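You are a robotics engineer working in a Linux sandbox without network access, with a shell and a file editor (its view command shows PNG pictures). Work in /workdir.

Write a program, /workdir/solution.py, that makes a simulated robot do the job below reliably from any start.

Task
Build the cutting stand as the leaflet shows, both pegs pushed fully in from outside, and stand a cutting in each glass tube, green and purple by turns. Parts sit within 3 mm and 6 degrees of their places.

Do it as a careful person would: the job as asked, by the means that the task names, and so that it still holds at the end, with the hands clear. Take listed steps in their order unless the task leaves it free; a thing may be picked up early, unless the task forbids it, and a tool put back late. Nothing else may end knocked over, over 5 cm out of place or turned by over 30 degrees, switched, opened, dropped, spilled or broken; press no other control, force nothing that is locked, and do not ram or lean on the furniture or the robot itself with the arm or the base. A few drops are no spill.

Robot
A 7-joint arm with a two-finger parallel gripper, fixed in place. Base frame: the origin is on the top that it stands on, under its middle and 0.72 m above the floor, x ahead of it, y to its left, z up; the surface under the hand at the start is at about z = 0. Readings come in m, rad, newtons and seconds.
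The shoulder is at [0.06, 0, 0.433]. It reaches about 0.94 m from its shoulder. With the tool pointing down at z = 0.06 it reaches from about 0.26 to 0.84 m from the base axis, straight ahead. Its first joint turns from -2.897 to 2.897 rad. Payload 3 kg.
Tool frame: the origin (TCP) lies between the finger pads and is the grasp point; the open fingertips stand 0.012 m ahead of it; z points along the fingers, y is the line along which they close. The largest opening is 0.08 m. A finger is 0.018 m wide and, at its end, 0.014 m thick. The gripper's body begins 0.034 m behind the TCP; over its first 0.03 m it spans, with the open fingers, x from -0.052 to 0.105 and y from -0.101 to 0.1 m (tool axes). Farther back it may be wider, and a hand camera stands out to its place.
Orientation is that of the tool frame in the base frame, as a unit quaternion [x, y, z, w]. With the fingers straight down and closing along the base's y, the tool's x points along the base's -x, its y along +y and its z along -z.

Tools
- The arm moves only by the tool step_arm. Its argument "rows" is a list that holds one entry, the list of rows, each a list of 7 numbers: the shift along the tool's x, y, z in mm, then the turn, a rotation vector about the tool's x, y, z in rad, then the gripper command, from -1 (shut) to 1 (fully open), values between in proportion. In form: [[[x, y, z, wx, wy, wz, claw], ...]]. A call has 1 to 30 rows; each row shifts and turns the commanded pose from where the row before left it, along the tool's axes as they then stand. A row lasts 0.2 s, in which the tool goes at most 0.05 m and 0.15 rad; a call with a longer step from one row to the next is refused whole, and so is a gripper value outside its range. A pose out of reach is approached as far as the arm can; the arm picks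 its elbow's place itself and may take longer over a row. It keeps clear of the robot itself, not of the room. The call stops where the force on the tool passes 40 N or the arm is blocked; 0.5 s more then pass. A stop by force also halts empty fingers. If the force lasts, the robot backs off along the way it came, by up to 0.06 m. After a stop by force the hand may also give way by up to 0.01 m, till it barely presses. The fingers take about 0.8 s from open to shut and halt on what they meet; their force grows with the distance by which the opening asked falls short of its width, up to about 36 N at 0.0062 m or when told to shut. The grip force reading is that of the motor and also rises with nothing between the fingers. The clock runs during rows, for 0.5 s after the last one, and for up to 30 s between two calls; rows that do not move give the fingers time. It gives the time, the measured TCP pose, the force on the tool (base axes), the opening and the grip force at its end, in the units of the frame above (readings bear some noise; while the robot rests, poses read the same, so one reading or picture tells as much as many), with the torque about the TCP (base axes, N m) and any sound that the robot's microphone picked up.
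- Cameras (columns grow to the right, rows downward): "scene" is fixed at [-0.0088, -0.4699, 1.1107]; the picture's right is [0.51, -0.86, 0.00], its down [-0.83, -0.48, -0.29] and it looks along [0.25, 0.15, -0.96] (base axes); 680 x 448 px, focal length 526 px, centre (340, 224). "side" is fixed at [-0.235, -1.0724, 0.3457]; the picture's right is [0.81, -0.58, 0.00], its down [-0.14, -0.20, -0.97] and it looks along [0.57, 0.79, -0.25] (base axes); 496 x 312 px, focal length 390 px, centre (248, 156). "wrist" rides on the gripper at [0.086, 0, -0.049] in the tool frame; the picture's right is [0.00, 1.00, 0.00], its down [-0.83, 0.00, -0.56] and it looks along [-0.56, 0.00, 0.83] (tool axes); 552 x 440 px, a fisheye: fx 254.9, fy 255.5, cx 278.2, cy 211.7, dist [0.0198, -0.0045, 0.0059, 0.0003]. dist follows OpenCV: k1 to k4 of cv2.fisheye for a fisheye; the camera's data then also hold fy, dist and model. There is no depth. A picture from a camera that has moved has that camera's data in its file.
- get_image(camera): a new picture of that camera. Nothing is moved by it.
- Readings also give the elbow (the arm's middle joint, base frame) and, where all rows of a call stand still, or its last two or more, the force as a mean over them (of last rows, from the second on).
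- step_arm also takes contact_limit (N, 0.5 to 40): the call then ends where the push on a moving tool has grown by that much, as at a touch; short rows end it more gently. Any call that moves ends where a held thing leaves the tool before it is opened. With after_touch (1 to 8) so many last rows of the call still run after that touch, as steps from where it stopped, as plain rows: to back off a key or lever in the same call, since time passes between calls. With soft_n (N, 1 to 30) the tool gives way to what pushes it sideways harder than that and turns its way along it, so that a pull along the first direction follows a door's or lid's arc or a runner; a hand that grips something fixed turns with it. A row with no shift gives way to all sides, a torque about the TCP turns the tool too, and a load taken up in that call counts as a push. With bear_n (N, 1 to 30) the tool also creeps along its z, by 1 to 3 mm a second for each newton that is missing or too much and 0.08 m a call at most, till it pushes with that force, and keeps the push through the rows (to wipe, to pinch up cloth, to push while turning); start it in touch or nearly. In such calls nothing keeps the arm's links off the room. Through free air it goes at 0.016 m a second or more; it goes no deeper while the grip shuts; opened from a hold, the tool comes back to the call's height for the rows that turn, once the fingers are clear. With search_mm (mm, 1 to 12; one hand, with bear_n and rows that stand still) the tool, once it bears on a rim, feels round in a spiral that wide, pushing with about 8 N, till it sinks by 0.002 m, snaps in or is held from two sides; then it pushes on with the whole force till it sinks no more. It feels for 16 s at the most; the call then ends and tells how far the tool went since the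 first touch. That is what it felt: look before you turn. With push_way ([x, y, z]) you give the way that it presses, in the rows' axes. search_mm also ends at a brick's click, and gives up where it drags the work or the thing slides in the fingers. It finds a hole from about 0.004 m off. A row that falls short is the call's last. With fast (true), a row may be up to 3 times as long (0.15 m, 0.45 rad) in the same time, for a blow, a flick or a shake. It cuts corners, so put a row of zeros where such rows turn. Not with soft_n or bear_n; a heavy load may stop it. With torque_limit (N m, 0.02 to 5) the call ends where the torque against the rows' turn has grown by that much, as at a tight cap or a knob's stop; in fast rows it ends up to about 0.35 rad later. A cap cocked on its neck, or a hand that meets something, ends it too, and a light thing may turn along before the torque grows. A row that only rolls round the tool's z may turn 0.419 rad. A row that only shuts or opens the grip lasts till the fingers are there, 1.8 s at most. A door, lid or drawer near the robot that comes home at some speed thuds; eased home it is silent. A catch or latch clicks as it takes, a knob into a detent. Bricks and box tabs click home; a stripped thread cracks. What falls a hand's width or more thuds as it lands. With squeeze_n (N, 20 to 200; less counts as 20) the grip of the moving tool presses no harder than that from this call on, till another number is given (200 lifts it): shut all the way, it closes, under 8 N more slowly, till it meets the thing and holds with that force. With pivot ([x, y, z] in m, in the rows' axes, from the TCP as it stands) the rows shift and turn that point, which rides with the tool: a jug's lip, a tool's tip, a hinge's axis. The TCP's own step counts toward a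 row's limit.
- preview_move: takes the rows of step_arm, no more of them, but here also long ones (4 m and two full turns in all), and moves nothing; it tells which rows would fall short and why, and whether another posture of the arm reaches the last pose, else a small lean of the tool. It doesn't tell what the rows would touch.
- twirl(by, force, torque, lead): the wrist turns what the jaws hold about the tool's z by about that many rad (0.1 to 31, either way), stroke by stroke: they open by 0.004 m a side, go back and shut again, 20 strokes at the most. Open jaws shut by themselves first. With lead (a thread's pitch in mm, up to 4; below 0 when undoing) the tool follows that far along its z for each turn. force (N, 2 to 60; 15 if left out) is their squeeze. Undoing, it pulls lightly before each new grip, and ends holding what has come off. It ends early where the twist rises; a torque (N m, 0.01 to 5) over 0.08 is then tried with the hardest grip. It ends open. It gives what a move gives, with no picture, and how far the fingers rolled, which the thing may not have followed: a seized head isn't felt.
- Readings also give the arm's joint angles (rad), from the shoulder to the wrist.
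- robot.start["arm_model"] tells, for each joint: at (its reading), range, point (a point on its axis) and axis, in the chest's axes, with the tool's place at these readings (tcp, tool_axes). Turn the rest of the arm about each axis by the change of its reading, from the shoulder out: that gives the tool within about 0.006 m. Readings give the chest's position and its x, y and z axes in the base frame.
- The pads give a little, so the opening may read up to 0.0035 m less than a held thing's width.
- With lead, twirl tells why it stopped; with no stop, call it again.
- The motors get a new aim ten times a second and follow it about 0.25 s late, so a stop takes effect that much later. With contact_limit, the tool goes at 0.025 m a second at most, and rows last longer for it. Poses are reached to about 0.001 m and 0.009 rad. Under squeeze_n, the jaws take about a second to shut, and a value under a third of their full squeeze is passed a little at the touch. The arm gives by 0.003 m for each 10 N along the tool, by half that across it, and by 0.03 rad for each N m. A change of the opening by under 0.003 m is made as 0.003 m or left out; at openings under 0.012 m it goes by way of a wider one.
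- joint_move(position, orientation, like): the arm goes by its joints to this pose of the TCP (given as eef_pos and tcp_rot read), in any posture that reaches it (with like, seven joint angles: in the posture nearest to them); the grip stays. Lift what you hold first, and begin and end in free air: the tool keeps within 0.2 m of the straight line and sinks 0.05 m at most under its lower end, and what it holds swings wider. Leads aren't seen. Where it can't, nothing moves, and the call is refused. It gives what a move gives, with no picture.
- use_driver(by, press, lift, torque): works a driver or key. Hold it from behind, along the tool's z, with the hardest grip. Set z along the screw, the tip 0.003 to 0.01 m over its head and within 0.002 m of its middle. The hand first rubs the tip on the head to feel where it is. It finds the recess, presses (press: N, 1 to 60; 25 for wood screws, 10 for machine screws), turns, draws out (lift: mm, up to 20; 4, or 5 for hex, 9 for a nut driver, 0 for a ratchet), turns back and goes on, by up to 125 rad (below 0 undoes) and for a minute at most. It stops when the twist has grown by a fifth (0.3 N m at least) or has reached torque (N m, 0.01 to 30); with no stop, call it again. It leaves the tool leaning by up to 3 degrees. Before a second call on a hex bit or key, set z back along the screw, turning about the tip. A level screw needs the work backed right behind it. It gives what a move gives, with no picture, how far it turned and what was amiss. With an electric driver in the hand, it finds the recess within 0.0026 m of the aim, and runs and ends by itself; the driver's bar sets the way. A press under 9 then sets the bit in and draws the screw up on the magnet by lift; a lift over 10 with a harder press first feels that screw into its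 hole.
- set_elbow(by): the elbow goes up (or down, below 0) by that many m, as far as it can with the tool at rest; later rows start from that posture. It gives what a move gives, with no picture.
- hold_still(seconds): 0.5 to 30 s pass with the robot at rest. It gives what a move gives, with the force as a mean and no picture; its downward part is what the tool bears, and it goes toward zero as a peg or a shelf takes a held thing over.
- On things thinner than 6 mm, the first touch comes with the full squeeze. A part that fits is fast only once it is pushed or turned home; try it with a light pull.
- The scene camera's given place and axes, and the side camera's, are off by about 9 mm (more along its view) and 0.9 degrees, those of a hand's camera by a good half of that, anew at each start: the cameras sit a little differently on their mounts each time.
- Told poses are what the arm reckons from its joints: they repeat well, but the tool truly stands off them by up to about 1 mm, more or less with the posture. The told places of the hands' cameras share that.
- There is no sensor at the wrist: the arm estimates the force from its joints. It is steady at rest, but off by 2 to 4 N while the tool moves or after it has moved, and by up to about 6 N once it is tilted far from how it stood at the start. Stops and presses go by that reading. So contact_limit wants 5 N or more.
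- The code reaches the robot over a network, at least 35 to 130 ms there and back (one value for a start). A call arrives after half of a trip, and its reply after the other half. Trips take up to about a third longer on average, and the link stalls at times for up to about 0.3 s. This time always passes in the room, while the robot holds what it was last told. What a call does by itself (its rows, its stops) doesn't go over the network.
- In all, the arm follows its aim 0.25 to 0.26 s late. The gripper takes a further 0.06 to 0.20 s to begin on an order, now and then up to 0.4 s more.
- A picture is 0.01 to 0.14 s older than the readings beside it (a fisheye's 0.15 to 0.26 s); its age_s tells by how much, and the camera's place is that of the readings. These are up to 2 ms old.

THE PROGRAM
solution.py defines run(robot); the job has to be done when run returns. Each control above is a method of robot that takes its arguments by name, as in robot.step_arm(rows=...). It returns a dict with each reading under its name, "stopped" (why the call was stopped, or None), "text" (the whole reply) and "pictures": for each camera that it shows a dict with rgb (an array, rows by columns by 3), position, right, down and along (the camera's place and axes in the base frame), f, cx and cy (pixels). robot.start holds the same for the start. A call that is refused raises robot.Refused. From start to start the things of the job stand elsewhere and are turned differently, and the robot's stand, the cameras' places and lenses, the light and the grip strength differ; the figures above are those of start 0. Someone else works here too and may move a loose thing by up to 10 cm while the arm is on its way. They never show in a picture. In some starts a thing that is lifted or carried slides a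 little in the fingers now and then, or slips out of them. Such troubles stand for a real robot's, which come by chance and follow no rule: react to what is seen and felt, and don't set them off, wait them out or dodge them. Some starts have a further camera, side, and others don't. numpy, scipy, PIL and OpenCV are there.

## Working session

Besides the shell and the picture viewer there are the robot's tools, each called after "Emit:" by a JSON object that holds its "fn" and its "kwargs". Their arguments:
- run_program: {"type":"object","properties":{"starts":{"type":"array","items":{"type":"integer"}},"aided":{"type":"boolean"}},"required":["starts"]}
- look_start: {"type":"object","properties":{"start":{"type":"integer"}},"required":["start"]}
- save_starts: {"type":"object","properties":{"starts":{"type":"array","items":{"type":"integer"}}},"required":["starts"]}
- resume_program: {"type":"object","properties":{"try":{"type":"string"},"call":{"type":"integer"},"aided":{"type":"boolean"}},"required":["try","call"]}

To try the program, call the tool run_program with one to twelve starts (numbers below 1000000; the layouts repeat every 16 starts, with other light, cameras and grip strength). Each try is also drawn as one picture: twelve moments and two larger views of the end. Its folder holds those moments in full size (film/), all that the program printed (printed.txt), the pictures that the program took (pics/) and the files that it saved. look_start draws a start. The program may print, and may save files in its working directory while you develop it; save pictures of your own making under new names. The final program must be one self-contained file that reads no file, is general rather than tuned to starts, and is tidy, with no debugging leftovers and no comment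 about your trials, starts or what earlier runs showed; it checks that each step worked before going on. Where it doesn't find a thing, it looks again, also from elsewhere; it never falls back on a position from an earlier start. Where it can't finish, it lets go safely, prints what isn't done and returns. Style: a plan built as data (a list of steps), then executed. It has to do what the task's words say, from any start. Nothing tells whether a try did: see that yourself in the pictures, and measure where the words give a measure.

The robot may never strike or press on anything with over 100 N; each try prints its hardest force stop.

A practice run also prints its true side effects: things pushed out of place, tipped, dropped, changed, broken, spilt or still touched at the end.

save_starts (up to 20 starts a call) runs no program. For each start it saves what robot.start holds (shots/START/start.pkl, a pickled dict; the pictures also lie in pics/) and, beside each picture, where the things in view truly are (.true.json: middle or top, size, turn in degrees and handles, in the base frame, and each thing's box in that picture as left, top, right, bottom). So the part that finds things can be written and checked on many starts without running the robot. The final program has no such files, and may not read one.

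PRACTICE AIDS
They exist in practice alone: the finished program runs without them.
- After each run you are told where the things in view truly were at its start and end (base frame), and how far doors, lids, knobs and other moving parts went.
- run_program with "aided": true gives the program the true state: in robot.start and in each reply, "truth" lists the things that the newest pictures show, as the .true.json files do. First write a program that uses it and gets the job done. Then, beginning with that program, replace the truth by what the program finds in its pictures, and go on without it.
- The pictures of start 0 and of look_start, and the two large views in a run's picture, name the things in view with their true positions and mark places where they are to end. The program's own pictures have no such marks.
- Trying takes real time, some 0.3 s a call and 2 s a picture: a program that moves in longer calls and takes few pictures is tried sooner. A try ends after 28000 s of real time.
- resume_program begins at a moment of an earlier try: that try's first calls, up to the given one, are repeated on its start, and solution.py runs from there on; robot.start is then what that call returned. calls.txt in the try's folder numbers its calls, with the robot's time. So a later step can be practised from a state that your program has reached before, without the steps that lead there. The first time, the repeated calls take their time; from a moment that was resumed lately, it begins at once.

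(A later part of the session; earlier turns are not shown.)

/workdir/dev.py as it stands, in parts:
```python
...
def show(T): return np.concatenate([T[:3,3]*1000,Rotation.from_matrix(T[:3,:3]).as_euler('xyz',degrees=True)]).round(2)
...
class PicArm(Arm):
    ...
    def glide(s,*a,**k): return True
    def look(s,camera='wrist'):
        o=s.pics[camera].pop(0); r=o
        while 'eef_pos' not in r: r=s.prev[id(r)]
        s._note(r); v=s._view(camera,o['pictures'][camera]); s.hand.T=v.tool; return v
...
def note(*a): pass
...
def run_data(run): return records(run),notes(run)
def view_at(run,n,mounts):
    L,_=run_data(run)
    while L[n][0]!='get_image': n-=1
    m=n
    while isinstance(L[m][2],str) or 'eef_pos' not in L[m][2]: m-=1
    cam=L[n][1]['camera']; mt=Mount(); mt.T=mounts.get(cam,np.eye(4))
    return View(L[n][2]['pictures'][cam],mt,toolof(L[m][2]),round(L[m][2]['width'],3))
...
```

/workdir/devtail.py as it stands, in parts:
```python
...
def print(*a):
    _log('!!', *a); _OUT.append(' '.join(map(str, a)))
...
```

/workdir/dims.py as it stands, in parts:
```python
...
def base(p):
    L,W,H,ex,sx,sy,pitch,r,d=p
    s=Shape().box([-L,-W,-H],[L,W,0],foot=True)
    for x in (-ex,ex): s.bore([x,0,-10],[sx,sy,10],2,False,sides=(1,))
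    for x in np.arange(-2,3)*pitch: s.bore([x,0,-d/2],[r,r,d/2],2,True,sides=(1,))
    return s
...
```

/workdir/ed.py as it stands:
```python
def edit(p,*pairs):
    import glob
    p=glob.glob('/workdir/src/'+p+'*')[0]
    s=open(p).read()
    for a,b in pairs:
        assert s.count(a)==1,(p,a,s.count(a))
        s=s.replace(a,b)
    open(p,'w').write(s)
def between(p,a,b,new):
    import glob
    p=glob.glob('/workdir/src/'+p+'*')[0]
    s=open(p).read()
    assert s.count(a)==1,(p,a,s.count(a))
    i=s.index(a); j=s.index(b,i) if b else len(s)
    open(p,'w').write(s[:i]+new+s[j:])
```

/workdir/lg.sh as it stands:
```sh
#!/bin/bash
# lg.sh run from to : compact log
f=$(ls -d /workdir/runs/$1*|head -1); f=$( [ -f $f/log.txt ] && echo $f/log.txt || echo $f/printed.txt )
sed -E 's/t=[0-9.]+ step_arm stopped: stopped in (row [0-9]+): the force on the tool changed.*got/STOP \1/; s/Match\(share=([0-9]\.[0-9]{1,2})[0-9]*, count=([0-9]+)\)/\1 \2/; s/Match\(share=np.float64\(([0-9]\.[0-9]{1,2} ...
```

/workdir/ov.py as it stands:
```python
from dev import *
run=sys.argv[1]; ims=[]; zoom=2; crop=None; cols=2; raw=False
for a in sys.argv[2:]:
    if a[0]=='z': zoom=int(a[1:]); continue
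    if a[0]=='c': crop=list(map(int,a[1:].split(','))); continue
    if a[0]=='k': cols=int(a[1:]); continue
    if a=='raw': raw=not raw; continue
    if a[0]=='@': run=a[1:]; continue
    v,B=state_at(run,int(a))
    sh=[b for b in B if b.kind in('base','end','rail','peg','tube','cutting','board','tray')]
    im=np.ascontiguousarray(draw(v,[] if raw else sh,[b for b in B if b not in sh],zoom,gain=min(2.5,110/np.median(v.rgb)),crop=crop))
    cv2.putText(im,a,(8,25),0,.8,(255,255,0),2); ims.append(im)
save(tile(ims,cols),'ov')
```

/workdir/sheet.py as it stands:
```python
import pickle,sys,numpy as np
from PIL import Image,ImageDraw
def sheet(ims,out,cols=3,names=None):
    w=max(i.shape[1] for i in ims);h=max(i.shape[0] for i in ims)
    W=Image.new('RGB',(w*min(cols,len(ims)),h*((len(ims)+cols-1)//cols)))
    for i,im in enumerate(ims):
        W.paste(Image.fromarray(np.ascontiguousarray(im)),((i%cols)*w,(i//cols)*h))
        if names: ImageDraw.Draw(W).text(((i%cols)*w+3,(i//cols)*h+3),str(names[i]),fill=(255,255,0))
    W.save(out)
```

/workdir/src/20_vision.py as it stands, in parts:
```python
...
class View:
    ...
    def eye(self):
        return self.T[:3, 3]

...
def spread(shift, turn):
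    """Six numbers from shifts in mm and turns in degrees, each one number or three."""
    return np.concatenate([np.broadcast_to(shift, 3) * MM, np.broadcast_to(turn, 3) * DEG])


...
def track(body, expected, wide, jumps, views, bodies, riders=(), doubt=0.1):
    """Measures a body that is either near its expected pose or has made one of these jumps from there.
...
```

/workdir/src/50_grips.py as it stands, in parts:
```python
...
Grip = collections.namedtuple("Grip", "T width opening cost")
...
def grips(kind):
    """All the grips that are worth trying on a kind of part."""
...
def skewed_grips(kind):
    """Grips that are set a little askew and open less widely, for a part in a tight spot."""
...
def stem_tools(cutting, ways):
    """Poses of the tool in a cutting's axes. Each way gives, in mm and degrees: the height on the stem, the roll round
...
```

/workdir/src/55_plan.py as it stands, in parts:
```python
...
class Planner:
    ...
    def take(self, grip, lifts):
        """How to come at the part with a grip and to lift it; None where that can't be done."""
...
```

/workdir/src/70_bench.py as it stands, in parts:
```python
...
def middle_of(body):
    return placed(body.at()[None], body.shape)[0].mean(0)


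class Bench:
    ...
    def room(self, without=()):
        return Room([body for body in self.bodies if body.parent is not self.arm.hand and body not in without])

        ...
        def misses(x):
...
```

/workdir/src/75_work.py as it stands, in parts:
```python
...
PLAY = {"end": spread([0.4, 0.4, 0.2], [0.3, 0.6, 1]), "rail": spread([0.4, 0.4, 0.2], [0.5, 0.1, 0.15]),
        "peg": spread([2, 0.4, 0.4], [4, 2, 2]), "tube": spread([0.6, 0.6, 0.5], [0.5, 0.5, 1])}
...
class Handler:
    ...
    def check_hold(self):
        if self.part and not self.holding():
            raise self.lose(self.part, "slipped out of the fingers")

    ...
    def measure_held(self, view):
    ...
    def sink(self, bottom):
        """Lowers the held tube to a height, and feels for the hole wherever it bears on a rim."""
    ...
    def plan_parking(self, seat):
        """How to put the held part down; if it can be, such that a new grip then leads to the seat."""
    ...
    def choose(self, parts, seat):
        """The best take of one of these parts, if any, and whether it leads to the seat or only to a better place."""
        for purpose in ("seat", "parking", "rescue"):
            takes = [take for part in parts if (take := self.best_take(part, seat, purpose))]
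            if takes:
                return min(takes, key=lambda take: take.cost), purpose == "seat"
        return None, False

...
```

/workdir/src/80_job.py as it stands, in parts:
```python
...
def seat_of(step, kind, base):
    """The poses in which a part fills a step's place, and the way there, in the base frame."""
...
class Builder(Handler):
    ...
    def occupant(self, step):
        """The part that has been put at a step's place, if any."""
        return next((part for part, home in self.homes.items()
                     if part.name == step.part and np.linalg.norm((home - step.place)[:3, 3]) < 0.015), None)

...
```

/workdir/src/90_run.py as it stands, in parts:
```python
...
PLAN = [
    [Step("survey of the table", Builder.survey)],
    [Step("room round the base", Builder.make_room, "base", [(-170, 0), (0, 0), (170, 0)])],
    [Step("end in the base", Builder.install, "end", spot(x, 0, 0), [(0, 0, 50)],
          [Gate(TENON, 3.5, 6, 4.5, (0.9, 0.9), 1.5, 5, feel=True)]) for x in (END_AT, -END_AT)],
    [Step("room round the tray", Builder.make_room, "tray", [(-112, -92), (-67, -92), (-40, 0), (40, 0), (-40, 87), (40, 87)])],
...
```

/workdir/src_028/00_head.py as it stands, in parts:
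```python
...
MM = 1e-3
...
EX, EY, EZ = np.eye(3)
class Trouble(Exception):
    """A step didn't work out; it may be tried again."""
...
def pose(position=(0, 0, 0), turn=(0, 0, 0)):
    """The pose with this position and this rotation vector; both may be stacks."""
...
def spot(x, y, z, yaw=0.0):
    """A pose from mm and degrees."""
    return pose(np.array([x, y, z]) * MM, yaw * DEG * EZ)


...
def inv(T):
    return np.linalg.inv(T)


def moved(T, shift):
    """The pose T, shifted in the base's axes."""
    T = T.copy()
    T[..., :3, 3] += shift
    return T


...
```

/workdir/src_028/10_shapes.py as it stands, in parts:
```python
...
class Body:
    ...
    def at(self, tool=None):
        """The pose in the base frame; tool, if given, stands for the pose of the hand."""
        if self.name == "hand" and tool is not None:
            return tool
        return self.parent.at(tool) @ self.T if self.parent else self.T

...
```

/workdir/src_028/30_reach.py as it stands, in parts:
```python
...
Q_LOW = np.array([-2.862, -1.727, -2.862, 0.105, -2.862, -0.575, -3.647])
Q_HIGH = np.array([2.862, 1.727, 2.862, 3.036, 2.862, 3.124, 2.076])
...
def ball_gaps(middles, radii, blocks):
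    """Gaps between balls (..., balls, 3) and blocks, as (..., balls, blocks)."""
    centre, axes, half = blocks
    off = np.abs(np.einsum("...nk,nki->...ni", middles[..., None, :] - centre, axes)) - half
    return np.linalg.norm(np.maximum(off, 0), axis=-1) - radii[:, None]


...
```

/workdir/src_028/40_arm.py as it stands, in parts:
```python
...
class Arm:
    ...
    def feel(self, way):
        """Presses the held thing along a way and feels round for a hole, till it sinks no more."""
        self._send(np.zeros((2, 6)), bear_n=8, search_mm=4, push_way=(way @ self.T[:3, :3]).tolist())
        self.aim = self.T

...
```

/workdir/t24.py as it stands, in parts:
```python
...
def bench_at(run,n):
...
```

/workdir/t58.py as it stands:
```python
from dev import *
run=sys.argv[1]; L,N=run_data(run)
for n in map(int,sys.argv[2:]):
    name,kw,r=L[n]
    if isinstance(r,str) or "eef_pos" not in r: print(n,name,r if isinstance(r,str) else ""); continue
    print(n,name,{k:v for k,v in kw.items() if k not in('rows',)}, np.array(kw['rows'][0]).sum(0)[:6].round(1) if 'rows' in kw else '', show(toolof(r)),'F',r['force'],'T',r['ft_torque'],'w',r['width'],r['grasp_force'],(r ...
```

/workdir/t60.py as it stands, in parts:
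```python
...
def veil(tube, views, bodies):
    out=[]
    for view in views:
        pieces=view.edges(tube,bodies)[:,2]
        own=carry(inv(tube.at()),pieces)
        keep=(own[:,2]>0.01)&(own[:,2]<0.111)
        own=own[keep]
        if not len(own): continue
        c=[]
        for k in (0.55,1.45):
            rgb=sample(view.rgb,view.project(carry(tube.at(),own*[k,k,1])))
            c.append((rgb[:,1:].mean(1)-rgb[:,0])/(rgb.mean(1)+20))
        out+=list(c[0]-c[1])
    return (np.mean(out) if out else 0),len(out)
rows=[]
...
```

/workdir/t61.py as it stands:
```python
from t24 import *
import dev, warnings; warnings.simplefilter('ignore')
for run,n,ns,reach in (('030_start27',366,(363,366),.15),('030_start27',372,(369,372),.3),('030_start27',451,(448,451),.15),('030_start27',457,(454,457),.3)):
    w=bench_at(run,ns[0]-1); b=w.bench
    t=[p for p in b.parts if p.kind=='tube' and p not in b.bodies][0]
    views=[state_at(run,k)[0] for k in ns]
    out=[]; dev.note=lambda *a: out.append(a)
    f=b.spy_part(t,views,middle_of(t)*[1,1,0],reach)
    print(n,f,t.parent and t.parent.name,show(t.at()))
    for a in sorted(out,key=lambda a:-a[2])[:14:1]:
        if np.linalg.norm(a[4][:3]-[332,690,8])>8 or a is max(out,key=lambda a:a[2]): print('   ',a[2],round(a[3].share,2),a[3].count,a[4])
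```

```bash
cd /workdir && cat > e1.py <<'EOF'
from ed import edit,between
edit('20',('''    return np.mean(found)
''','''    return np.percentile(found, 30)
'''))
edit('70',('''            quality += np.clip(3 * veil(part, views, bodies) - 0.3, -0.4, 0.2) if glass else 0
''','''            if glass:
                buried = ball_gaps(middle_of(part)[None, None], np.zeros(1), self.room().blocks).min() < 0.002
                quality += np.clip(3 * veil(part, views, bodies) - 0.2, -0.4, 0.2) - buried
'''))
EOF
./py e1.py; ./py t61.py | awk '/True|False/{k=0} k++<7'; grep -n -A8 "^def ball_gaps" src/30_reach.py; sed -i 's/return (np.mean(out) if out else 0)/return (np.percentile(out,30) if out else 0)/' t60.py; ./py t60.py 030_start26 030_start31 030_start18 030_start22 030_start23
```

```text
366 True board [332.3  690.57   8.     0.     0.    92.05]
    0.79 0.63 45 [332.62 690.77   8.02  -0.39   0.    92.05]
    0.62 0.58 55 [328.2  700.92  20.25   0.79  -0.79   7.48]
    0.62 0.58 55 [328.2  700.92  20.25   0.29  -1.08  37.48]
    0.62 0.58 55 [328.2  700.92  20.25  -0.29  -1.08  67.49]
    0.34 0.49 72 [332.92 690.34  53.37  -1.89   1.12  92.16]
372 True board [332.3  690.57   8.     0.     0.    92.05]
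    0.91 0.76 47 [332.24 690.16   8.38  -0.05   0.68  92.05]
    0.71 0.53 79 [331.94 691.31  53.4    0.32  -0.6   92.2 ]
    0.64 0.6 41 [ 327.1   423.33   34.63 -178.01   89.65  106.3 ]
    0.43 0.76 27 [323.03 316.41  18.31   2.83  -0.28 104.61]
    0.42 0.71 26 [312.59 355.46  15.7    2.45  -3.81 104.54]
    0.33 0.36 24 [ 306.82  708.23   27.06 -179.46   88.4   -83.11]
451 True board [332.1  690.35   8.     0.     0.    92.14]
    0.71 0.58 25 [333.7  687.87   7.17   0.06   0.22  82.5 ]
    0.43 0.45 47 [330.77 690.31  54.57   0.6   -1.02  92.19]
457 True board [332.1  690.35   8.     0.     0.    92.14]
    0.99 0.85 48 [332.21 690.33   8.78   0.03  -0.04  92.14]
    0.74 0.56 79 [331.83 690.33  52.29   0.79  -0.11  92.23]
    0.41 0.67 12 [304.94 703.28  19.02 178.81  87.01 -88.76]
    0.25 0.99 2 [312.2  355.24  18.31  -0.34   0.42 104.71]
    0.14 0.39 48 [329.52 741.12   8.26   1.95  -0.82  92.13]
    0.1 0.34 42 [328.32 791.03   8.07   0.7   -0.45  92.14]
143:def ball_gaps(middles, radii, blocks):
144-    """Gaps between balls (..., balls, 3) and blocks, as (..., balls, blocks)."""
145-    centre, axes, half = blocks
146-    off = np.abs(np.einsum("...nk,nki->...ni", middles[..., None, :] - centre, axes)) - half
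147-    return np.linalg.norm(np.maximum(off, 0), axis=-1) - radii[:, None]
148-
149-
150-class Room:
151-    """The blocks of these bodies, to be kept clear of."""
rack present 52 share [0.321 0.456 0.512 0.746 0.866 0.873 0.913] veil [-0.041 -0.033 -0.004  0.089  0.299  0.329  0.35 ]
rack absent 113 share [0.104 0.116 0.163 0.261 0.404 0.514 0.673] veil [-0.577 -0.288 -0.124 -0.029 -0.003  0.001  0.006]
stand present 75 share [0.5   0.513 0.582 0.735 0.845 0.926 0.966] veil [-0.019  0.01   0.057  0.193  0.271  0.278  0.288]
stand absent 5 share [0.252 0.252 0.254 0.322 0.457 0.471 0.474] veil [-0.131 -0.127 -0.111 -0.05  -0.022 -0.021 -0.021]
```

```bash
cd /workdir && cat > e1.py <<'EOF'
from ed import edit,between
edit('20',('''    return np.percentile(found, 30)
''','''    return np.mean(found)
'''))
edit('70',('3 * veil(part, views, bodies) - 0.2,','3 * veil(part, views, bodies) - 0.2,'))
between('75','    def sink(','    def plan_parking(','''    def sink(self, bottom):
        """Lowers the held tube to a height, and feels for the hole wherever it bears on a rim."""
        def short():
            return self.part.at()[2, 3] - bottom

        self.glide([moved(self.arm.aim, -(short() + 0.003) * EZ)], 7)
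        before = np.inf
        while 0.002 < short() < before - 0.004:
            before = short()
            note("  short", before / MM)  # dev
            self.arm.feel(-EZ)
            self.check_hold()
        if short() > 0.002:
            self.measure_held(self.arm.look())
        note("  short", short() / MM)  # dev
        if short() > 0.004:
            raise Trouble("the tube doesn't go in")

''')
edit('80',('''np.arange(25) * MM''','''np.arange(45 if part.kind == "tube" else 25) * MM'''),
('''                if self.glide([moved(self.arm.aim, -(self.misses(goal)[0] @ axis) * EZ)], 7) or self.misses(goal)[0] @ axis < 0.02:
                    return
                break
''','''                self.glide([moved(self.arm.aim, -(self.misses(goal)[0] @ axis) * EZ)], 7)
                if self.misses(goal)[0] @ axis < (gates[0].mouth - 45) * MM:       # from here it drops the rest of the way
                    return
                break
'''))
EOF
./py e1.py; ./py t61.py | awk '/True|False/{k=0} k++<4'; cat > t62.py <<'EOF'
from t24 import *
import dev, warnings; warnings.simplefilter('ignore')
for run in sys.argv[1:]:
  L,N=run_data(run); res=[]
  for k,x in enumerate(N):
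    if x[1].strip()=='sight':
        n=x[0]; st=x[2]['step']; step=PLAN[st[0]][st[1]]
        if step.part!='tube': continue
        w=bench_at(run,n); b=w.bench; part=w.occupant(step)
        if part is None: continue
        v=view_at(run,n,x[2]['mounts']); home=w.homes[part]; axis=EZ
        part.T, outs = home, inv(home) @ pose(np.outer(np.arange(45) * MM, axis)) @ home
        match,j = track(part, home, PLAY[part.kind], outs, [v], b.bodies, doubt=0.1)
        res.append(f"{n}:{match.share:.2f}/{match.count}/{show(inv(home)@part.T)[2]:.0f}")
  print(run,*res)
EOF
./py t62.py 030_start29 030_start27 030_start26 030_start19 030_start22 030_start31
```

```text
366 True board [332.3  690.57   8.     0.     0.    92.05]
    0.79 0.63 45 [332.62 690.77   8.02  -0.39   0.    92.05]
    0.74 0.58 55 [328.2  700.92  20.25   0.79  -0.79   7.48]
    0.74 0.58 55 [328.2  700.92  20.25   0.29  -1.08  37.48]
372 True board [332.3  690.57   8.     0.     0.    92.05]
    0.91 0.76 47 [332.24 690.16   8.38  -0.05   0.68  92.05]
    0.71 0.53 79 [331.94 691.31  53.4    0.32  -0.6   92.2 ]
    0.69 0.6 41 [ 327.1   423.33   34.63 -178.01   89.65  106.3 ]
451 True board [332.1  690.35   8.     0.     0.    92.14]
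    0.71 0.58 25 [333.7  687.87   7.17   0.06   0.22  82.5 ]
    0.62 0.45 47 [330.77 690.31  54.57   0.6   -1.02  92.19]
457 True board [332.1  690.35   8.     0.     0.    92.14]
    0.99 0.85 48 [332.21 690.33   8.78   0.03  -0.04  92.14]
    0.74 0.56 79 [331.83 690.33  52.29   0.79  -0.11  92.23]
    0.47 0.67 12 [304.94 703.28  19.02 178.81  87.01 -88.76]
030_start29 261:0.74/18/-0 280:0.73/18/-0 300:0.75/18/-0 319:0.74/22/-0 342:0.52/20/0 346:0.60/28/31 350:0.44/28/0 354:0.58/12/-0
030_start27 333:0.81/12/0 352:0.65/15/-0 427:0.69/15/-0 445:0.58/11/-0
030_start26 246:0.76/17/-0 265:0.83/17/-0 284:0.74/17/-0 303:0.89/15/-0 325:0.87/8/-0 329:0.66/12/-0
030_start19 243:0.86/15/-0 262:0.71/15/-0 281:0.59/17/-0 300:0.68/15/-0 319:0.62/16/-0
030_start22 313:0.62/17/-0 334:0.63/22/-0 354:0.68/13/-0 372:0.90/18/-0 397:0.77/9/-0 401:0.91/31/0
030_start31 385:0.84/21/-0 410:0.78/24/-0 429:0.68/21/-0 448:0.81/21/-0 470:0.77/21/-0
```

```bash
cd /workdir && cat > e1.py <<'EOF'
from ed import edit,between
between('50','def skewed_grips(','def stem_tools(','''def skewed_grips(kind):
    """Grips that open less widely and are set askew, the wider the less, for a part in a tight spot."""
    draw, found = np.random.default_rng(0), []
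    for grip in itertools.islice(itertools.cycle(grips(kind)), 8000):
        skew = min(15, 300 * MM / grip.width)
        offset = draw.uniform(-1, 1, 6) * spread([2, 3, 1.5], [skew, 7, skew]) - spread([0, 0, 1.5], 0)
        change = pose(offset[:3], offset[3:])
        found.append(Grip(grip.T @ change, grip.width, grip.width + draw.choice([0.006, 0.01]),
                          grip.cost + 3 * np.linalg.norm(change - np.eye(4))))
    return found


''')
EOF
./py e1.py; cat > t63.py <<'EOF'
from t24 import *
import dev, warnings, glob, re; warnings.simplefilter('ignore')
for f in sorted(glob.glob('runs/0[23]*/log.txt')):
    if int(f[5:8])<24 or int(f[5:8])==29: continue
    run=f[5:-8]
    for l in open(f):
        m=re.match(r'\[(\d+)\] take (peg|end|lower rail|top rail|tube) False \((.*)',l)
        if not m: continue
        n=int(m[1])
        try: w=bench_at(run,n)
        except Exception as e: print(run,n,e); continue
        b=w.bench; L,N=run_data(run); st=[x for x in N if x[0]<=n][-1][2]['step']
        step=[s for stage in PLAN for s in stage if s.part==m[2]][0] if m[2]!='peg' else PLAN[st[0]][st[1]]
        known=[p for p in b.parts if p.name==m[2] and p not in w.homes and p in b.bodies]
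        if m[2]!='peg': continue
        t=time.time(); take,direct=w.choose(known,seat_of(step,known[0].kind,b.base.T))
        print(run,n,m[2],re.sub(r'np.float64|array| ','',m[3])[:60],'->',direct,take and (round(take.cost,1),show(take.grip.T).round(),take.grip.width),round(time.time()-t,1))
EOF
./py t63.py
```

```text
028_start0 306 peg (8.9),([4.,0.,10.,180.,-45.,90.])) -> False (np.float64(8.9), array([  4.,   0.,  10., 180., -45.,  90.]), 0.0395) 0.5
028_start15 309 peg (6.4),([4.,0.89,11.74,175.87,-34.22,104.77])) -> False (np.float64(5.1), array([  2.,  -0.,  12., 178., -41., 100.]), 0.0395) 1.3
028_start2 701 peg (6.6),([6.27,0.56,12.32,-175.4,-35.77,106.65])) -> False None 0.9
028_start2 721 peg (4.9),([-13.96,-0.57,9.4,-178.81,-4.69,12.86])) -> False (np.float64(4.2), array([  5.,   1.,  12., 178., -35.,  95.]), 0.0395) 1.0
030_start18 253 peg (6.1),([4.,0.89,11.74,175.87,-34.22,104.77])) -> False (np.float64(4.8), array([  2.,  -0.,  12., 178., -41., 100.]), 0.0395) 1.1
030_start31 272 peg (6.5),([6.27,0.56,12.32,-175.4,-35.77,106.65])) -> False (np.float64(5.5), array([  2.,  -0.,  12., 178., -41., 100.]), 0.0395) 1.2
030_start31 292 peg (8.6),([6.27,0.56,12.32,-175.4,-35.77,106.65])) -> False None 1.0
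```

```bash
cd /workdir && cat > e1.py <<'EOF'
from ed import edit,between
between('50','def skewed_grips(','def stem_tools(','''def skewed_grips(part):
    """Grips that are set a little askew and open less widely, for a part in a tight spot."""
    usual, draw = [grip for grip in grips(part.kind) if (part.at() @ grip.T)[2, 2] < -0.2], np.random.default_rng(0)
    offsets = draw.uniform(-1, 1, (16000, 6)) * spread([2, 3, 1.5], [15, 7, 15]) - spread([0, 0, 1.5], 0)
    changes, skews = pose(offsets[:, :3], offsets[:, 3:]), np.hypot(offsets[:, 3], offsets[:, 5])
    return [Grip(grip.T @ change, grip.width, grip.width + spare, grip.cost + 3 * skew + (skew * grip.width / 0.006) ** 4)
            for grip, change, skew, spare in zip(itertools.cycle(usual), changes, skews, draw.choice([0.006, 0.01], len(skews)))]


''')
edit('75',('skewed_grips(part.kind)','skewed_grips(part)'))
EOF
./py e1.py; ./py t63.py
```

```text
028_start0 306 peg (8.9),([4.,0.,10.,180.,-45.,90.])) -> False (np.float64(8.9), array([  4.,   0.,  10., 180., -45.,  90.]), 0.0395) 0.5
028_start15 309 peg (6.4),([4.,0.89,11.74,175.87,-34.22,104.77])) -> False (np.float64(6.1), array([   7.,   -0.,   10., -179.,  -41.,   94.]), 0.0395) 1.6
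028_start2 701 peg (6.6),([6.27,0.56,12.32,-175.4,-35.77,106.65])) -> False (np.float64(12.7), array([  5.,  -3.,  11., 179., -45., 103.]), 0.0395) 1.6
028_start2 721 peg (4.9),([-13.96,-0.57,9.4,-178.81,-4.69,12.86])) -> False (np.float64(3.6), array([ -19.,    1.,   11., -180.,   -8.,   13.]), 0.014) 1.6
030_start18 253 peg (6.1),([4.,0.89,11.74,175.87,-34.22,104.77])) -> False (np.float64(5.0), array([ -17.,   -3.,   12., -172.,   -9.,    8.]), 0.014) 1.2
030_start31 272 peg (6.5),([6.27,0.56,12.32,-175.4,-35.77,106.65])) -> False (np.float64(6.1), array([   3.,   -3.,   11., -179.,  -39.,   98.]), 0.0395) 1.5
030_start31 292 peg (8.6),([6.27,0.56,12.32,-175.4,-35.77,106.65])) -> False (np.float64(9.9), array([   3.,    1.,   10.,  180.,   -9., -101.]), 0.0395) 1.2
```

```bash
cd /workdir && ./lg.sh 030_start29 390 440 | cut -c1-170 | grep -v -E 'candidate|land'; echo; ./lg.sh 030_start19 380 420 | cut -c1-170 | grep -v -E 'candidate|land' | grep -B8 -A3 '!!'; echo;  ./lg.sh 030_start22 436 700 | cut -c1-150 | grep -v -E 'candidate|land|stand|before' | head -90
```

```text
[390] stand 0.77 644 False [341.54 336.92 22.2 0.03 -0.13 89.13] lean 0.0
[390] sight green cutting 0.97 38 [2.76 -3.76 3.72 -5.38 -4.69 -4.35]
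[390] === step purple cutting in tube 2 t 733.4 cpu 97
[390] take purple cutting False (np.float64(10.5), array([-7.52, 3.48, 120.14, -25.49, -79.41, 178.89]))
[396] recognise purple cutting 0.97 46 [0.26 -0.06 0.2 0.01 -0.08 0.46]
[396] take purple cutting False (np.float64(12.3), array([-8.71, 4.5 , 119.79, 19.4 , 81.81, -8.61]))
[401] recognise purple cutting 1.0 41 [-0.32 -0.13 0.59 -0.1 0.42 0.52]
[404] width 0.0041 squeeze 5.8 off [0.18 0.11 -0.35 0.07 -0.23 0.01]
[410] held 0.89 28 [1.54 0.68 0.42 1.22 0.49 2.56]
[426] search purple cutting True [597.22 324.29 1.64 77.86 63.45 -68.54]
[426] take purple cutting True (np.float64(5.2), array([-9.24, 5.29, 105.22, -180. , 60. , 150.22]))
[432] recognise purple cutting 0.95 46 [-0.68 0.5 0.3 0.6 0.4 -3.83]
[432] take purple cutting True (np.float64(5.0), array([-8.85, 3.58, 112.35, -180. , 75. , 157.98]))
[436] recognise purple cutting 1.0 46 [0.11 0.04 0.14 0.09 -0.17 -2.06]
!! purple cutting in tube 2: the purple cutting couldn't be reached
[438] === step green cutting in tube 3 t 829.1 cpu 106

[390] stand 0.8 596 False [350. 313.9 21.68 0.1 -0.06 84.95] lean -0.0
[390] sight purple cutting 0.76 38 [-0.77 2.42 6.45 -0.3 2.63 -30.86]
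[390] === step green cutting in tube 3 t 694.9 cpu 92
[390] take green cutting False (np.float64(9.3), array([-7.01, 2.14, 115.48, 153.55, -79.81, 7.53]))
[397] recognise green cutting 1.0 35 [-0.38 -1.06 0.91 -0.5 -0.53 -7.39]
[397] take green cutting False (np.float64(7.2), array([-6.95, 1.31, 115.25, 156.67, -79.33, 10.65]))
[403] recognise green cutting 1.0 35 [0.31 -0.27 -0.3 -0.36 -0.28 -3.8]
 [404] STOP row 8 touch F=[-1.6, 0.2, 0.0]
!! green cutting in tube 3: the green cutting couldn't be reached
[404] === step purple cutting in tube 4 t 729.4 cpu 102
[419] search green cutting True [132.58 491.36 1.91 81.35 32.93 90.08]
[419] take purple cutting True (np.float64(6.7), array([6.2 , -7.27, 112.35, -180. , 75. , -49.55]))

[437] sight green cutting 0.91 36 [3.54 -3.64 1.05 -2.79 1.43 2.92]
[437] === step purple cutting in tube 2 t 770.4 cpu 101
[437] take purple cutting False (np.float64(14.0), array([-9.18, 9.11, 114.42, 176.32, -60.66, -41.5]))
[444] recognise purple cutting 0.95 45 [0.26 -0.14 -0.37 0.39 0.23 -2.79]
[444] take purple cutting False None
[444] loosen Sweep 3.1 [177.59 168.17 2.5 0. -85.51 -53.65]
[448] sweep False [0.7 -0.34 -0.6 0.17 0.05 0.08] [0.9 -0.7 2.2]
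[449] swept [1.08 1.22 -1.92 0.06 0.06 0.06] [4.5 -0.2 5.4]
[463] search purple cutting True [161.68 891.77 1.13 -83.09 -51.17 133.18]
[463] take purple cutting False (np.float64(15.4), array([5.63, -9.16, 109.78, 166.78, -75.3 , 133.4]))
[470] recognise purple cutting 0.97 46 [0.09 0.68 -0.07 0.47 0.28 -9.39]
[470] take purple cutting False (np.float64(14.0), array([6.77, -7.75, 109.66, 166.78, -75.3 , 142.89]))
!! purple cutting in tube 2: no free way for the arm
[470] === step green cutting in tube 3 t 838.0 cpu 131
[470] take green cutting False (np.float64(2.7), array([4.34, -1.23, 38.47, 127.26, -83.71, -144.55]))
[477] recognise green cutting 1.0 46 [-0.61 0.86 -0.68 0.59 0.1 3.96]
[477] take green cutting False (np.float64(3.0), array([4.1 , -1.55, 38.97, 131.15, -86.21, -152.53]))
[481] recognise green cutting 1.0 45 [-0.11 -0.13 -0.5 -0.01 -0.01 0.86]
[484] width 0.0034 squeeze 7.5 off [-0.18 0.15 -0.19 0.1 -0.03 -0.21]
[490] held 0.95 37 [0.09 -0.67 0.1 -5.58 -3.46 -2.64]
[506] search green cutting True [563.75 319.85 1.73 -78.07 -64.15 101.63]
[506] take green cutting True (np.float64(4.4), array([6.36, -3.05, 111.68, -180. , 75. , -25.61]))
[512] recognise green cutting 1.0 46 [0.32 0.28 0.18 0.28 -0.2 -3.78]
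[512] take green cutting True (np.float64(4.4), array([6.55, -2.61, 111.68, -180. , 75. , -21.76]))
[515] recognise green cutting 1.0 46 [-0.07 -0.06 0.09 -0.09 0.02 -0.16]
[518] width 0.0039 squeeze 9.4 off [0.31 -0.03 0.12 0.03 0.08 -0.24]
[524] held 0.97 39 [-0.46 -2.33 0.38 -18.44 -0.85 -4.79]
[525] gate 93.05714879139964 tip 0 [0. 0. 0.]
[527] held 0.97 36 [-0.51 -0.33 0.1 -3.73 -0.09 -1.04]
[529] held 0.9 39 [-7.55 0.3 -2.14 2.87 -0.09 0.97]
[529] inside [-0.27 -0.83 -12.66]
[536] sight green cutting 1.0 18 [-10.01 1.73 1.99 -4.84 1.65 -26.71]
[540] sight green cutting 0.97 36 [-7.95 0.58 1.51 -4.62 0.08 -22.41]
[540] === step purple cutting in tube 4 t 993.5 cpu 148
[540] take purple cutting False (np.float64(16.0), array([6.77, -7.75, 109.66, 166.78, -75.3 , 142.89]))
[547] recognise purple cutting 0.95 46 [-0.36 0.36 0.05 0.06 0.03 0.96]
[547] take purple cutting False (np.float64(16.9), array([6.82, -8.08, 109.73, 166.78, -75.3 , 141.93]))
!! purple cutting in tube 4: no free way for the arm
[548] === step green cutting in tube 5 t 1018.4 cpu 173
[548] take green cutting False (np.float64(6.2), array([-6.56, -0.21, 115.86, -145.94, 81.05, -146.06]))
[555] recognise green cutting 0.97 46 [0.64 -0.15 0.49 0.17 -0.68 -3.51]
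[555] take green cutting False (np.float64(5.4), array([-6.48, -0.59, 115.11, -154.25, 78.99, -151.56]))
[559] recognise green cutting 1.0 46 [0.05 0.56 -0.13 0.36 0.41 3.06]
[562] width 0.0039 squeeze 9.4 off [-0.01 0.4 -0.71 0.01 -0.09 -0.1]
[569] held 0.97 37 [-9.13 -0.46 -1.22 0.48 0.5 -4.85]
[585] search green cutting True [598.6 337.12 3.07 85.44 -0.67 -52.73]
[585] take green cutting True (np.float64(2.7), array([0.01, 8.14, 113.77, -180. , 60. , 89.9]))
[591] recognise green cutting 0.84 46 [-0.98 -1.18 -3.32 -0.4 1.03 0.88]
[591] take green cutting True (np.float64(2.7), array([0.13, 8.14, 113.77, -180. , 60. , 89.1]))
[595] recognise green cutting 0.97 46 [0.12 0.12 -0.02 0.09 -0.07 -0.39]
[598] width 0.0041 squeeze 9.8 off [-0.05 -0.21 0.28 -0.01 0.22 0.03]
[604] held 0.93 42 [1.84 0.85 1.13 5. -0.55 2.97]
[605] gate 93.42214650658968 tip 0 [0. 0. 0.]
[607] held 0.93 42 [1.72 0.79 0.84 5.11 -0.15 3.1]
[609] held 0.93 42 [-1.97 1.04 -1.07 5.68 -4.15 3.08]
[609] inside [-0.41 5.82 -14.95]
[616] sight green cutting 1.0 18 [5.4 -7.84 0.25 0.93 -0.31 -57.76]
[620] sight green cutting 1.0 36 [4.27 -4.79 1.2 0.89 1.67 -62.32]
[620] === step purple cutting in tube 2 t 1162.9 cpu 184
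[620] take purple cutting False (np.float64(18.9), array([6.82, -8.08, 109.73, 166.78, -75.3 , 141.93]))
[627] recognise purple cutting 0.97 46 [0.19 0.39 0.16 0.3 0. -0.84]
[627] take purple cutting False (np.float64(16.9), array([6.8 , -7.81, 109.68, 166.78, -75.3 , 142.8]))
[632] recognise purple cutting 1.0 46 [-0.04 -0.26 -0.5 0.01 0.15 -0.63]
[635] width 0.0039 squeeze 8.8 off [-0.64 0.04 -0.24 0.12 -0.09 -0.1]
[641] held 0.94 31 [0.61 -0.21 0.81 -0.3 3.88 -2.84]
[657] search purple cutting True [565.13 323.88 1.9 -85.68 0.48 116.84]
[657] take purple cutting True (np.float64(8.8), array([-0.18, -9.55, 112.35, -180. , 75. , -91.05]))
[663] recognise purple cutting 0.82 46 [0.15 0.76 2.04 0.31 -0.23 19.7]
[663] take purple cutting True (np.float64(9.4), array([-3.38, -8.93, 112.35, -180. , 75. , -110.71]))
[667] recognise purple cutting 0.91 46 [-0.11 0.06 0.46 0.09 -0.02 -6.68]
[670] width 0.0036 squeeze 7.6 off [0.33 0.32 0.06 -0.05 0.07 -0.14]
[676] held 0.83 42 [-0.37 3.98 1.05 23.36 -1.51 6.63]
[677] gate 68.7233056687324 tip 0 [0. 0. 0.]
[679] held 0.9 41 [1.05 3.93 1.75 24.7 -1.46 5.72]
[681] held 0.9 41 [0.75 3.86 1.67 24.65 -1.43 5.52]
[681] inside [2.95 0.63 -21.44]
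 [682] STOP row 3 touch F=[1.9, -0.1, 4.0]
!! purple cutting in tube 2: the purple cutting doesn't go all the way down
[682] === step purple cutting in tube 4 t 1290.0 cpu 205
[687] held 0.89 38 [1.42 2.46 1.32 12.34 -0.47 2.39]
```

```bash
cd /workdir && ./py t58.py 030_start29 435 437 438 439; ./py t58.py 030_start19 402 404 405;  cat src/30_reach.py | sed -n 95,295p
```

```text
435 step_arm {} [0. 0. 0. 0. 0. 0.] [493.2  259.8   80.9  179.84 -10.1   32.05] F [1.7, 1.9, -0.4] T [-0.03, 0.24, 0.1] w 0.016 0.0 
437 step_arm {'contact_limit': 10} [-0.1 -0.2 54.8  0.   0.   0. ] [502.1  264.7   26.7  179.84 -10.1   32.05] F [-0.4, 1.2, 1.0] T [-0.14, -0.21, 0.01] w 0.016 0.0 
438 step_arm {'contact_limit': 10} [ 0.  0.  5. -0. -0.  0.] [ 504.7   268.8    25.7  -179.95  -10.64   32.06] F [0.1, -0.7, -1.4] T [0.03, -0.12, -0.04] w 0.016 0.1 
439 step_arm {'contact_limit': 10} [ -4.1   1.6 -56.6  -0.   -0.    0. ] [491.   256.8   76.7  179.5   -9.64  31.96] F [1.0, 0.2, -2.4] T [0.18, 0.12, 0.0] w 0.016 0.0 
402 step_arm {} [0. 0. 0. 0. 0. 0.] [ 247.3   495.9    82.   -153.23   -0.1    13.32] F [-2.4, 1.2, 0.3] T [-0.26, -0.19, 0.01] w 0.0098 0.1 
404 step_arm {'contact_limit': 10} [-0.4 24.2 48.9 -0.   0.  -0. ] [ 247.9   496.9    31.9  -153.24   -0.21   13.29] F [-1.6, 0.2, 0.0] T [-0.16, -0.27, -0.17] w 0.0098 0.0 stopped in row 8: the force on
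405 step_arm {'contact_limit': 10} [  0.1 -22.4 -44.6  -0.    0.    0. ] [ 246.9   496.6    81.9  -153.23   -0.1    13.32] F [0.0, 0.9, -2.8] T [-0.09, 0.12, -0.11] w 0.0098 0.1 
def spare_reach(poses):
    """By how much poses are within reach, by a quick test that passes all that the arm can reach, and some more."""
    span = poses[..., :3, 3] - HAND_LENGTH * poses[..., :3, 2] - SHOULDER
    along = (span * poses[..., :3, 2]).sum(-1)
    across = np.sqrt(np.maximum((span ** 2).sum(-1) - along ** 2, 0))
    return np.minimum(0.718 - np.hypot(along, across - WRIST_OFFSET), np.hypot(along, across + WRIST_OFFSET) - 0.22)


def line_up(corners, shift=0.012, turn=0.1):
    """Poses close together along the straight ways from each of these poses to the next."""
    poses = [corners[0][None]]
    for A, B in zip(corners, corners[1:]):
        distance, angle = gap(A, B)
        count = int(np.ceil(max(distance / shift, angle / turn, 1e-6)))
        poses.append(blend(A, B, np.arange(1, count + 1) / count))
    return np.concatenate(poses)


# ---------------------------------------------------------------- free room

FAR = 0.03      # gaps are measured up to this
ARM_MARGIN, SWING_MARGIN = 0.012, 0.025
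LEAST_GAP = {"mounting": 3.0, "leaflet": 4.0, "counter": 8.0, "cutting": -9.0}     # mm; leaves may be brushed


def placed(poses, shape):
    """Middles, axes and half sizes of a shape's blocks at each of these poses."""
    blocks = np.array(shape.blocks)
    middle = np.einsum("kij,mj->kmi", poses[:, :3, :3], blocks[:, :3]) + poses[:, None, :3, 3]
    return (middle.reshape(-1, 3), np.repeat(poses[:, :3, :3], len(blocks), 0), np.tile(blocks[:, 3:], (len(poses), 1)))


def block_gaps(a, b):
    """At least how far blocks are apart, pair by pair, by their separating axes."""
    (middle_a, axes_a, half_a), (middle_b, axes_b, half_b) = a, b
    R = axes_a.transpose(0, 2, 1) @ axes_b
    t = np.einsum("nki,nk->ni", axes_a, middle_b - middle_a)
    size, i, j = np.abs(R), [1, 2, 0], [2, 0, 1]
    faces_a = np.abs(t) - half_a - np.einsum("nij,nj->ni", size, half_b)
    faces_b = np.abs(np.einsum("nij,ni->nj", R, t)) - half_b - np.einsum("nij,ni->nj", size, half_a)
    crossed = (np.abs(t[:, j, None] * R[:, i] - t[:, i, None] * R[:, j])
               - half_a[:, i, None] * size[:, j] - half_a[:, j, None] * size[:, i]
               - half_b[:, None, i] * size[:, :, j] - half_b[:, None, j] * size[:, :, i])
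    sine = np.sqrt(np.maximum(1 - R ** 2, 1e-9))
    crossed = np.where(sine > 0.05, crossed / sine, -1).reshape(-1, 9)
    return np.hstack([faces_a, faces_b, crossed]).max(1)


def ball_gaps(middles, radii, blocks):
    """Gaps between balls (..., balls, 3) and blocks, as (..., balls, blocks)."""
    centre, axes, half = blocks
    off = np.abs(np.einsum("...nk,nki->...ni", middles[..., None, :] - centre, axes)) - half
    return np.linalg.norm(np.maximum(off, 0), axis=-1) - radii[:, None]


class Room:
    """The blocks of these bodies, to be kept clear of."""

    def __init__(self, bodies):
        parts = [placed(body.at()[None], body.shape) for body in bodies]
        self.blocks = tuple(np.concatenate(column) for column in zip(*parts))
        self.extent = np.einsum("nij,nj->ni", np.abs(self.blocks[1]), self.blocks[2])
        self.kinds = np.array([body.kind for body in bodies for _ in body.shape.blocks])
        self.least = np.array([LEAST_GAP.get(kind, 0.7) * MM for kind in self.kinds])

    def gaps(self, poses, shape, far=FAR):
        """For a shape at each of these poses, the gap to each block of the room, up to far."""
        middle, axes, half = placed(poses, shape)
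        extent = np.einsum("nij,nj->ni", np.abs(axes), half) + far
        near = np.ones((len(middle), len(self.extent)), bool)
        for axis in range(3):
            near &= np.abs(middle[:, axis, None] - self.blocks[0][:, axis]) < extent[:, axis, None] + self.extent[:, axis]
        mine, theirs = np.nonzero(near)
        gaps = np.full(near.shape, far)
        gaps[mine, theirs] = block_gaps((middle[mine], axes[mine], half[mine]), [c[theirs] for c in self.blocks])
        return gaps.reshape(len(poses), -1, len(self.extent)).min(1).clip(None, far)

    def tightness(self, poses, shape, exempt=None):
        """A cost for each pose that grows as the shape comes near to blocks, and is infinite where it's too near.

        exempt gives for each block a gap that is accepted as it is.
        """
        chunks = np.array_split(poses, len(poses) // 800 + 1)
        gaps = np.concatenate([self.gaps(chunk, shape, 0.016) for chunk in chunks if len(chunk)] or [self.least[None][:0]])
        if exempt is not None:
            gaps[gaps >= exempt] = FAR
        cost = np.where(self.kinds == "cutting", 0.5 - gaps / 0.008, 1 - (gaps - self.least) / 0.007).clip(0) ** 2
        return np.where((gaps < self.least).any(1), np.inf, cost.sum(1))

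    def gap(self, poses, shape):
        return self.gaps(poses, shape).min(1)

    def arm_gap(self, q, loads):
        """For a stack of postures, the least gap round the arm's links: to the room, to each other and to the loads.

        loads lists the shapes that go with the tool, each with its pose in the tool's axes.
        """
        tool, balls = forward(q)
        column, inner, outer, wrist = BALL_LINK <= 1, BALL_LINK <= 2, BALL_LINK >= 2, BALL_LINK >= 4
        apart = np.linalg.norm(balls[:, column, None] - balls[:, None, wrist], axis=-1)
        least = (apart - BALL_RADIUS[column, None] - BALL_RADIUS[wrist]).min((1, 2)) + 0.01
        tall = self.blocks[0][:, 2] + self.extent[:, 2] > balls[:, outer, 2].min() - BALL_RADIUS.max() - FAR
        gaps = ball_gaps(balls[:, outer], BALL_RADIUS[outer], [c[tall] for c in self.blocks])
        least = np.minimum(least, gaps.min((1, 2), initial=FAR))
        for shape, T in loads:
            back = inv(tool @ T)
            local = np.einsum("kij,knj->kni", back[:, :3, :3], balls[:, inner]) + back[:, None, :3, 3]
            least = np.minimum(least, ball_gaps(local, BALL_RADIUS[inner], placed(np.eye(4)[None], shape)).min((1, 2)))
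        return least

    def load_gap(self, tools, loads):
        return np.min([self.gap(tools @ T, shape) for shape, T in loads], 0)

    def posture_gap(self, q, loads):
        return np.minimum(self.load_gap(forward(q)[0], loads), self.arm_gap(q, loads))

    def posture_path(self, corners, loads, near=None):
        """The easiest postures along these poses of the tool that keep clear, with their cost; or (inf, None)."""
        options = postures(corners[0])
        cost = strain(options) + (0 if near is None else 0.12 * np.abs(options - near).sum(-1))
        options, cost = options[np.argsort(cost)], np.sort(cost)
        poses = line_up(corners, 0.05, 0.3)[1:]
        for _ in range(6):
            if not len(options):
                break
            if self.arm_gap(options[:1], loads)[0] > ARM_MARGIN:
                path = follow(options[0], poses)
                if path is not None and self.arm_gap(path, loads).min() > ARM_MARGIN:
                    return cost[0] - strain(path[0]) + strain(path).max(), path
            other = np.abs(options - options[0]).max(-1) > 0.5
            options, cost = options[other], cost[other]
        return np.inf, None

    def swing_clear(self, a, b, loads):
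        """Whether the arm can go straight by its joints from one posture to another."""
        q = np.linspace(a, b, int(np.abs(b - a).max() / 0.035) + 3)
        places = forward(q)[0][:, :3, 3]
        share = np.clip((places - places[0]) @ unit(places[-1] - places[0]), 0, np.linalg.norm(places[-1] - places[0]))
        stray = np.linalg.norm(places - places[0] - share[:, None] * unit(places[-1] - places[0]), axis=-1)
        if stray.max() > 0.17 or places[:, 2].min() < places[[0, -1], 2].min() - 0.035:
            return False
        gaps, gone = self.posture_gap(q, loads), np.abs(q - a).max(-1)
        leeway = np.minimum(gaps[0] + 0.05 * gone, gaps[-1] + 0.05 * gone[::-1]) - 0.002
        return bool((gaps >= np.minimum(SWING_MARGIN, leeway)).all())

    def exits(self, q, loads):
        """Postures in freer air, near and far, that the tool reaches from this one on a straight line."""
        tool, found = forward(q)[0], []
        ways = [EZ, -tool[:3, 2]] + [unit(up * EZ + heading(turn * DEG)) for up in (2, 0.6) for turn in range(0, 360, 45)]
        lines = pose(np.arange(27)[:, None] * 0.01 * np.array(ways)[:, None]) @ tool
        gaps = self.load_gap(lines.reshape(-1, 4, 4), loads).reshape(len(ways), -1)
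        for length in (6, 15, 26):
            least = gaps[:, :length + 1].min(1)
            cost = np.array(ways) @ -EZ - 150 * gaps[:, length] - 60 * least
            for index in np.argsort(cost):
                path = follow(q, lines[index, length % 5 + 5:length + 1:5]) if least[index] > min(gaps[0, 0] - MM, 0.005) else None
                if path is not None and self.arm_gap(path[1:], loads).min() > ARM_MARGIN:
                    found.append(path[-1])
                    break
        return found

    def shortest(self, first, stops, last, loads, barred):
        """The shortest way by these stops from the first of the first postures to the last of the last; or None."""
        nodes, queue, reached = [*first, *stops, *last], [(0.0, 0, 0, False, [])], set()
        while queue:
            length, i, j, straight, legs = heapq.heappop(queue)
            if j in reached or any(np.abs(np.array([nodes[i], nodes[j]]) - leg).max() < 0.1 for leg in barred if j):
                continue
            if j and not straight and not self.swing_clear(nodes[i], nodes[j], loads):
                continue
            reached.add(j)
            if j == len(nodes) - 1:
                return [(nodes[k], straight) for k, straight in legs]
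            for k in set(range(len(nodes))) - reached:
                tight = j == 0 and k < len(first) or k == len(nodes) - 1 and j >= len(nodes) - len(last)
                for straight in {False, tight}:
                    cost = np.abs(nodes[k] - nodes[j]).max() * (1 + 4 * straight) + 0.5 + 2 * straight
                    heapq.heappush(queue, (length + cost, j, k, straight, legs + [(k, straight)]))
        return None

    def route(self, start, goal, loads, barred):
        """A short way from one posture to another that has none of the barred legs; None if there is none.

        Each leg is a posture, and whether it takes a careful straight move of the tool, as in a tight spot.
        """
        legs = self.shortest([start], [], [goal], loads, barred)
        if legs:
            return legs
        first, last = [start] + self.exits(start, loads), self.exits(goal, loads) + [goal]
        hubs = [np.array([np.arctan2(*(forward(q)[0][:3, 3] - SHOULDER)[1::-1]).clip(-2.6, 2.6), -0.2, 0, 2.15, 0, 1.19, q[6]])
                for q in (start, goal)]
        known, draw = np.array(first + hubs + last), np.random.default_rng(len(barred))
        stops = np.array(hubs + [(a + b) / 2 for a in first[-2:] for b in last[-3:-1]])
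        for count in (0, 80, 400):
            a, b = known[draw.integers(len(known), size=(2, count))]
            more = a + draw.uniform(size=(count, 1)) ** 2 * (b - a) + draw.normal(scale=0.3, size=(count, 7))
            stops = np.concatenate([stops, more.clip(Q_LOW + 0.1, Q_HIGH - 0.1)])
            legs = self.shortest(first, stops[self.posture_gap(stops, loads) >= SWING_MARGIN], last, loads, barred)
            if legs:
                return legs
        return None
```

```bash
cd /workdir && ./py - <<'EOF'
from dev import *
L,N=run_data('030_start29')
for n in (435,437,438,439): print(L[n][2]['joint angles'], L[n][2]['elbow'])
print(L[438][2]['text']); print(L[438][1]); print(Q_LOW,Q_HIGH)
EOF
./py ov.py 030_start19 z1 k2 403 530 @030_start29 436 @030_start19 1476
```

```text
[0.534, 0.63, 0.002, 2.388, -0.024, -0.051, -3.142] [0.277, 0.129, 0.64]
[0.534, 0.805, -0.003, 2.272, -0.049, -0.112, -3.121] [0.305, 0.145, 0.593]
[0.536, 0.813, -0.002, 2.258, -0.047, -0.115, -3.117] [0.3061, 0.146, 0.5899]
[0.539, 0.637, -0.014, 2.389, -0.075, -0.052, -3.094] [0.2791, 0.1291, 0.6379]
time_s: 829.1
eef_pos: [0.5047, 0.2688, 0.0257]
tcp_rot: [0.957, 0.275, 0.089, -0.026]
force: [0.1, -0.7, -1.4]
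mean force: [0.09, -0.6, -1.5]
ft_torque: [0.03, -0.12, -0.04]
width: 0.016
grasp_force: 0.1
joint angles: [0.536, 0.813, -0.002, 2.258, -0.047, -0.115, -3.117]
elbow: [0.3061, 0.146, 0.5899]
joints allow a turn about the tool's z of: [6.283, -1.571]
the forearm leant on something, up to 32 N
chest position: [-0.0001, 0.0, 0.433]
chest axes: [[1.0, 0.0, 0.0003], [0.0, 1.0, 0.0003], [-0.0003, -0.0003, 1.0]]
hardest press of base, trunk or arm so far: 32 N
{'rows': [[[0.0, 2.7755575615628914e-14, 1.2499999999999871, 2.3426895058597447e-19, 8.340847431196336e-18, 3.8109321199007326e-17, -0.6], [0.0, -4.85722573273506e-14, 1.2499999999999734, -4.9802017318134984e-18, -5.5369403766181204e-18, 3.8224599243266773e-17, -0.6], [1.1102230246251565e-13, 2.0816681711721685e-14, 1.2499999999999734, -4.126573666450497e-18, -5.5369403766181204e-18, 3.8378303302279366e-17, -0.6], [0.0, 6.245004513516506e-14, 1.2499999999999871, -3.699759633768996e-18, -5.5369403766181204e-18, 3.845515533178567e-17, -0.6], [0.0, 0.0, 0.0, 0.0, 0.0, 0.0, -0.6], [0.0, 0.0, 0.0, 0.0, 0.0, 0.0, -0.6]]], 'contact_limit': 10}
[-2.862 -1.727 -2.862  0.105 -2.862 -0.575 -3.647] [2.862 1.727 2.862 3.036 2.862 3.124 2.076]
```

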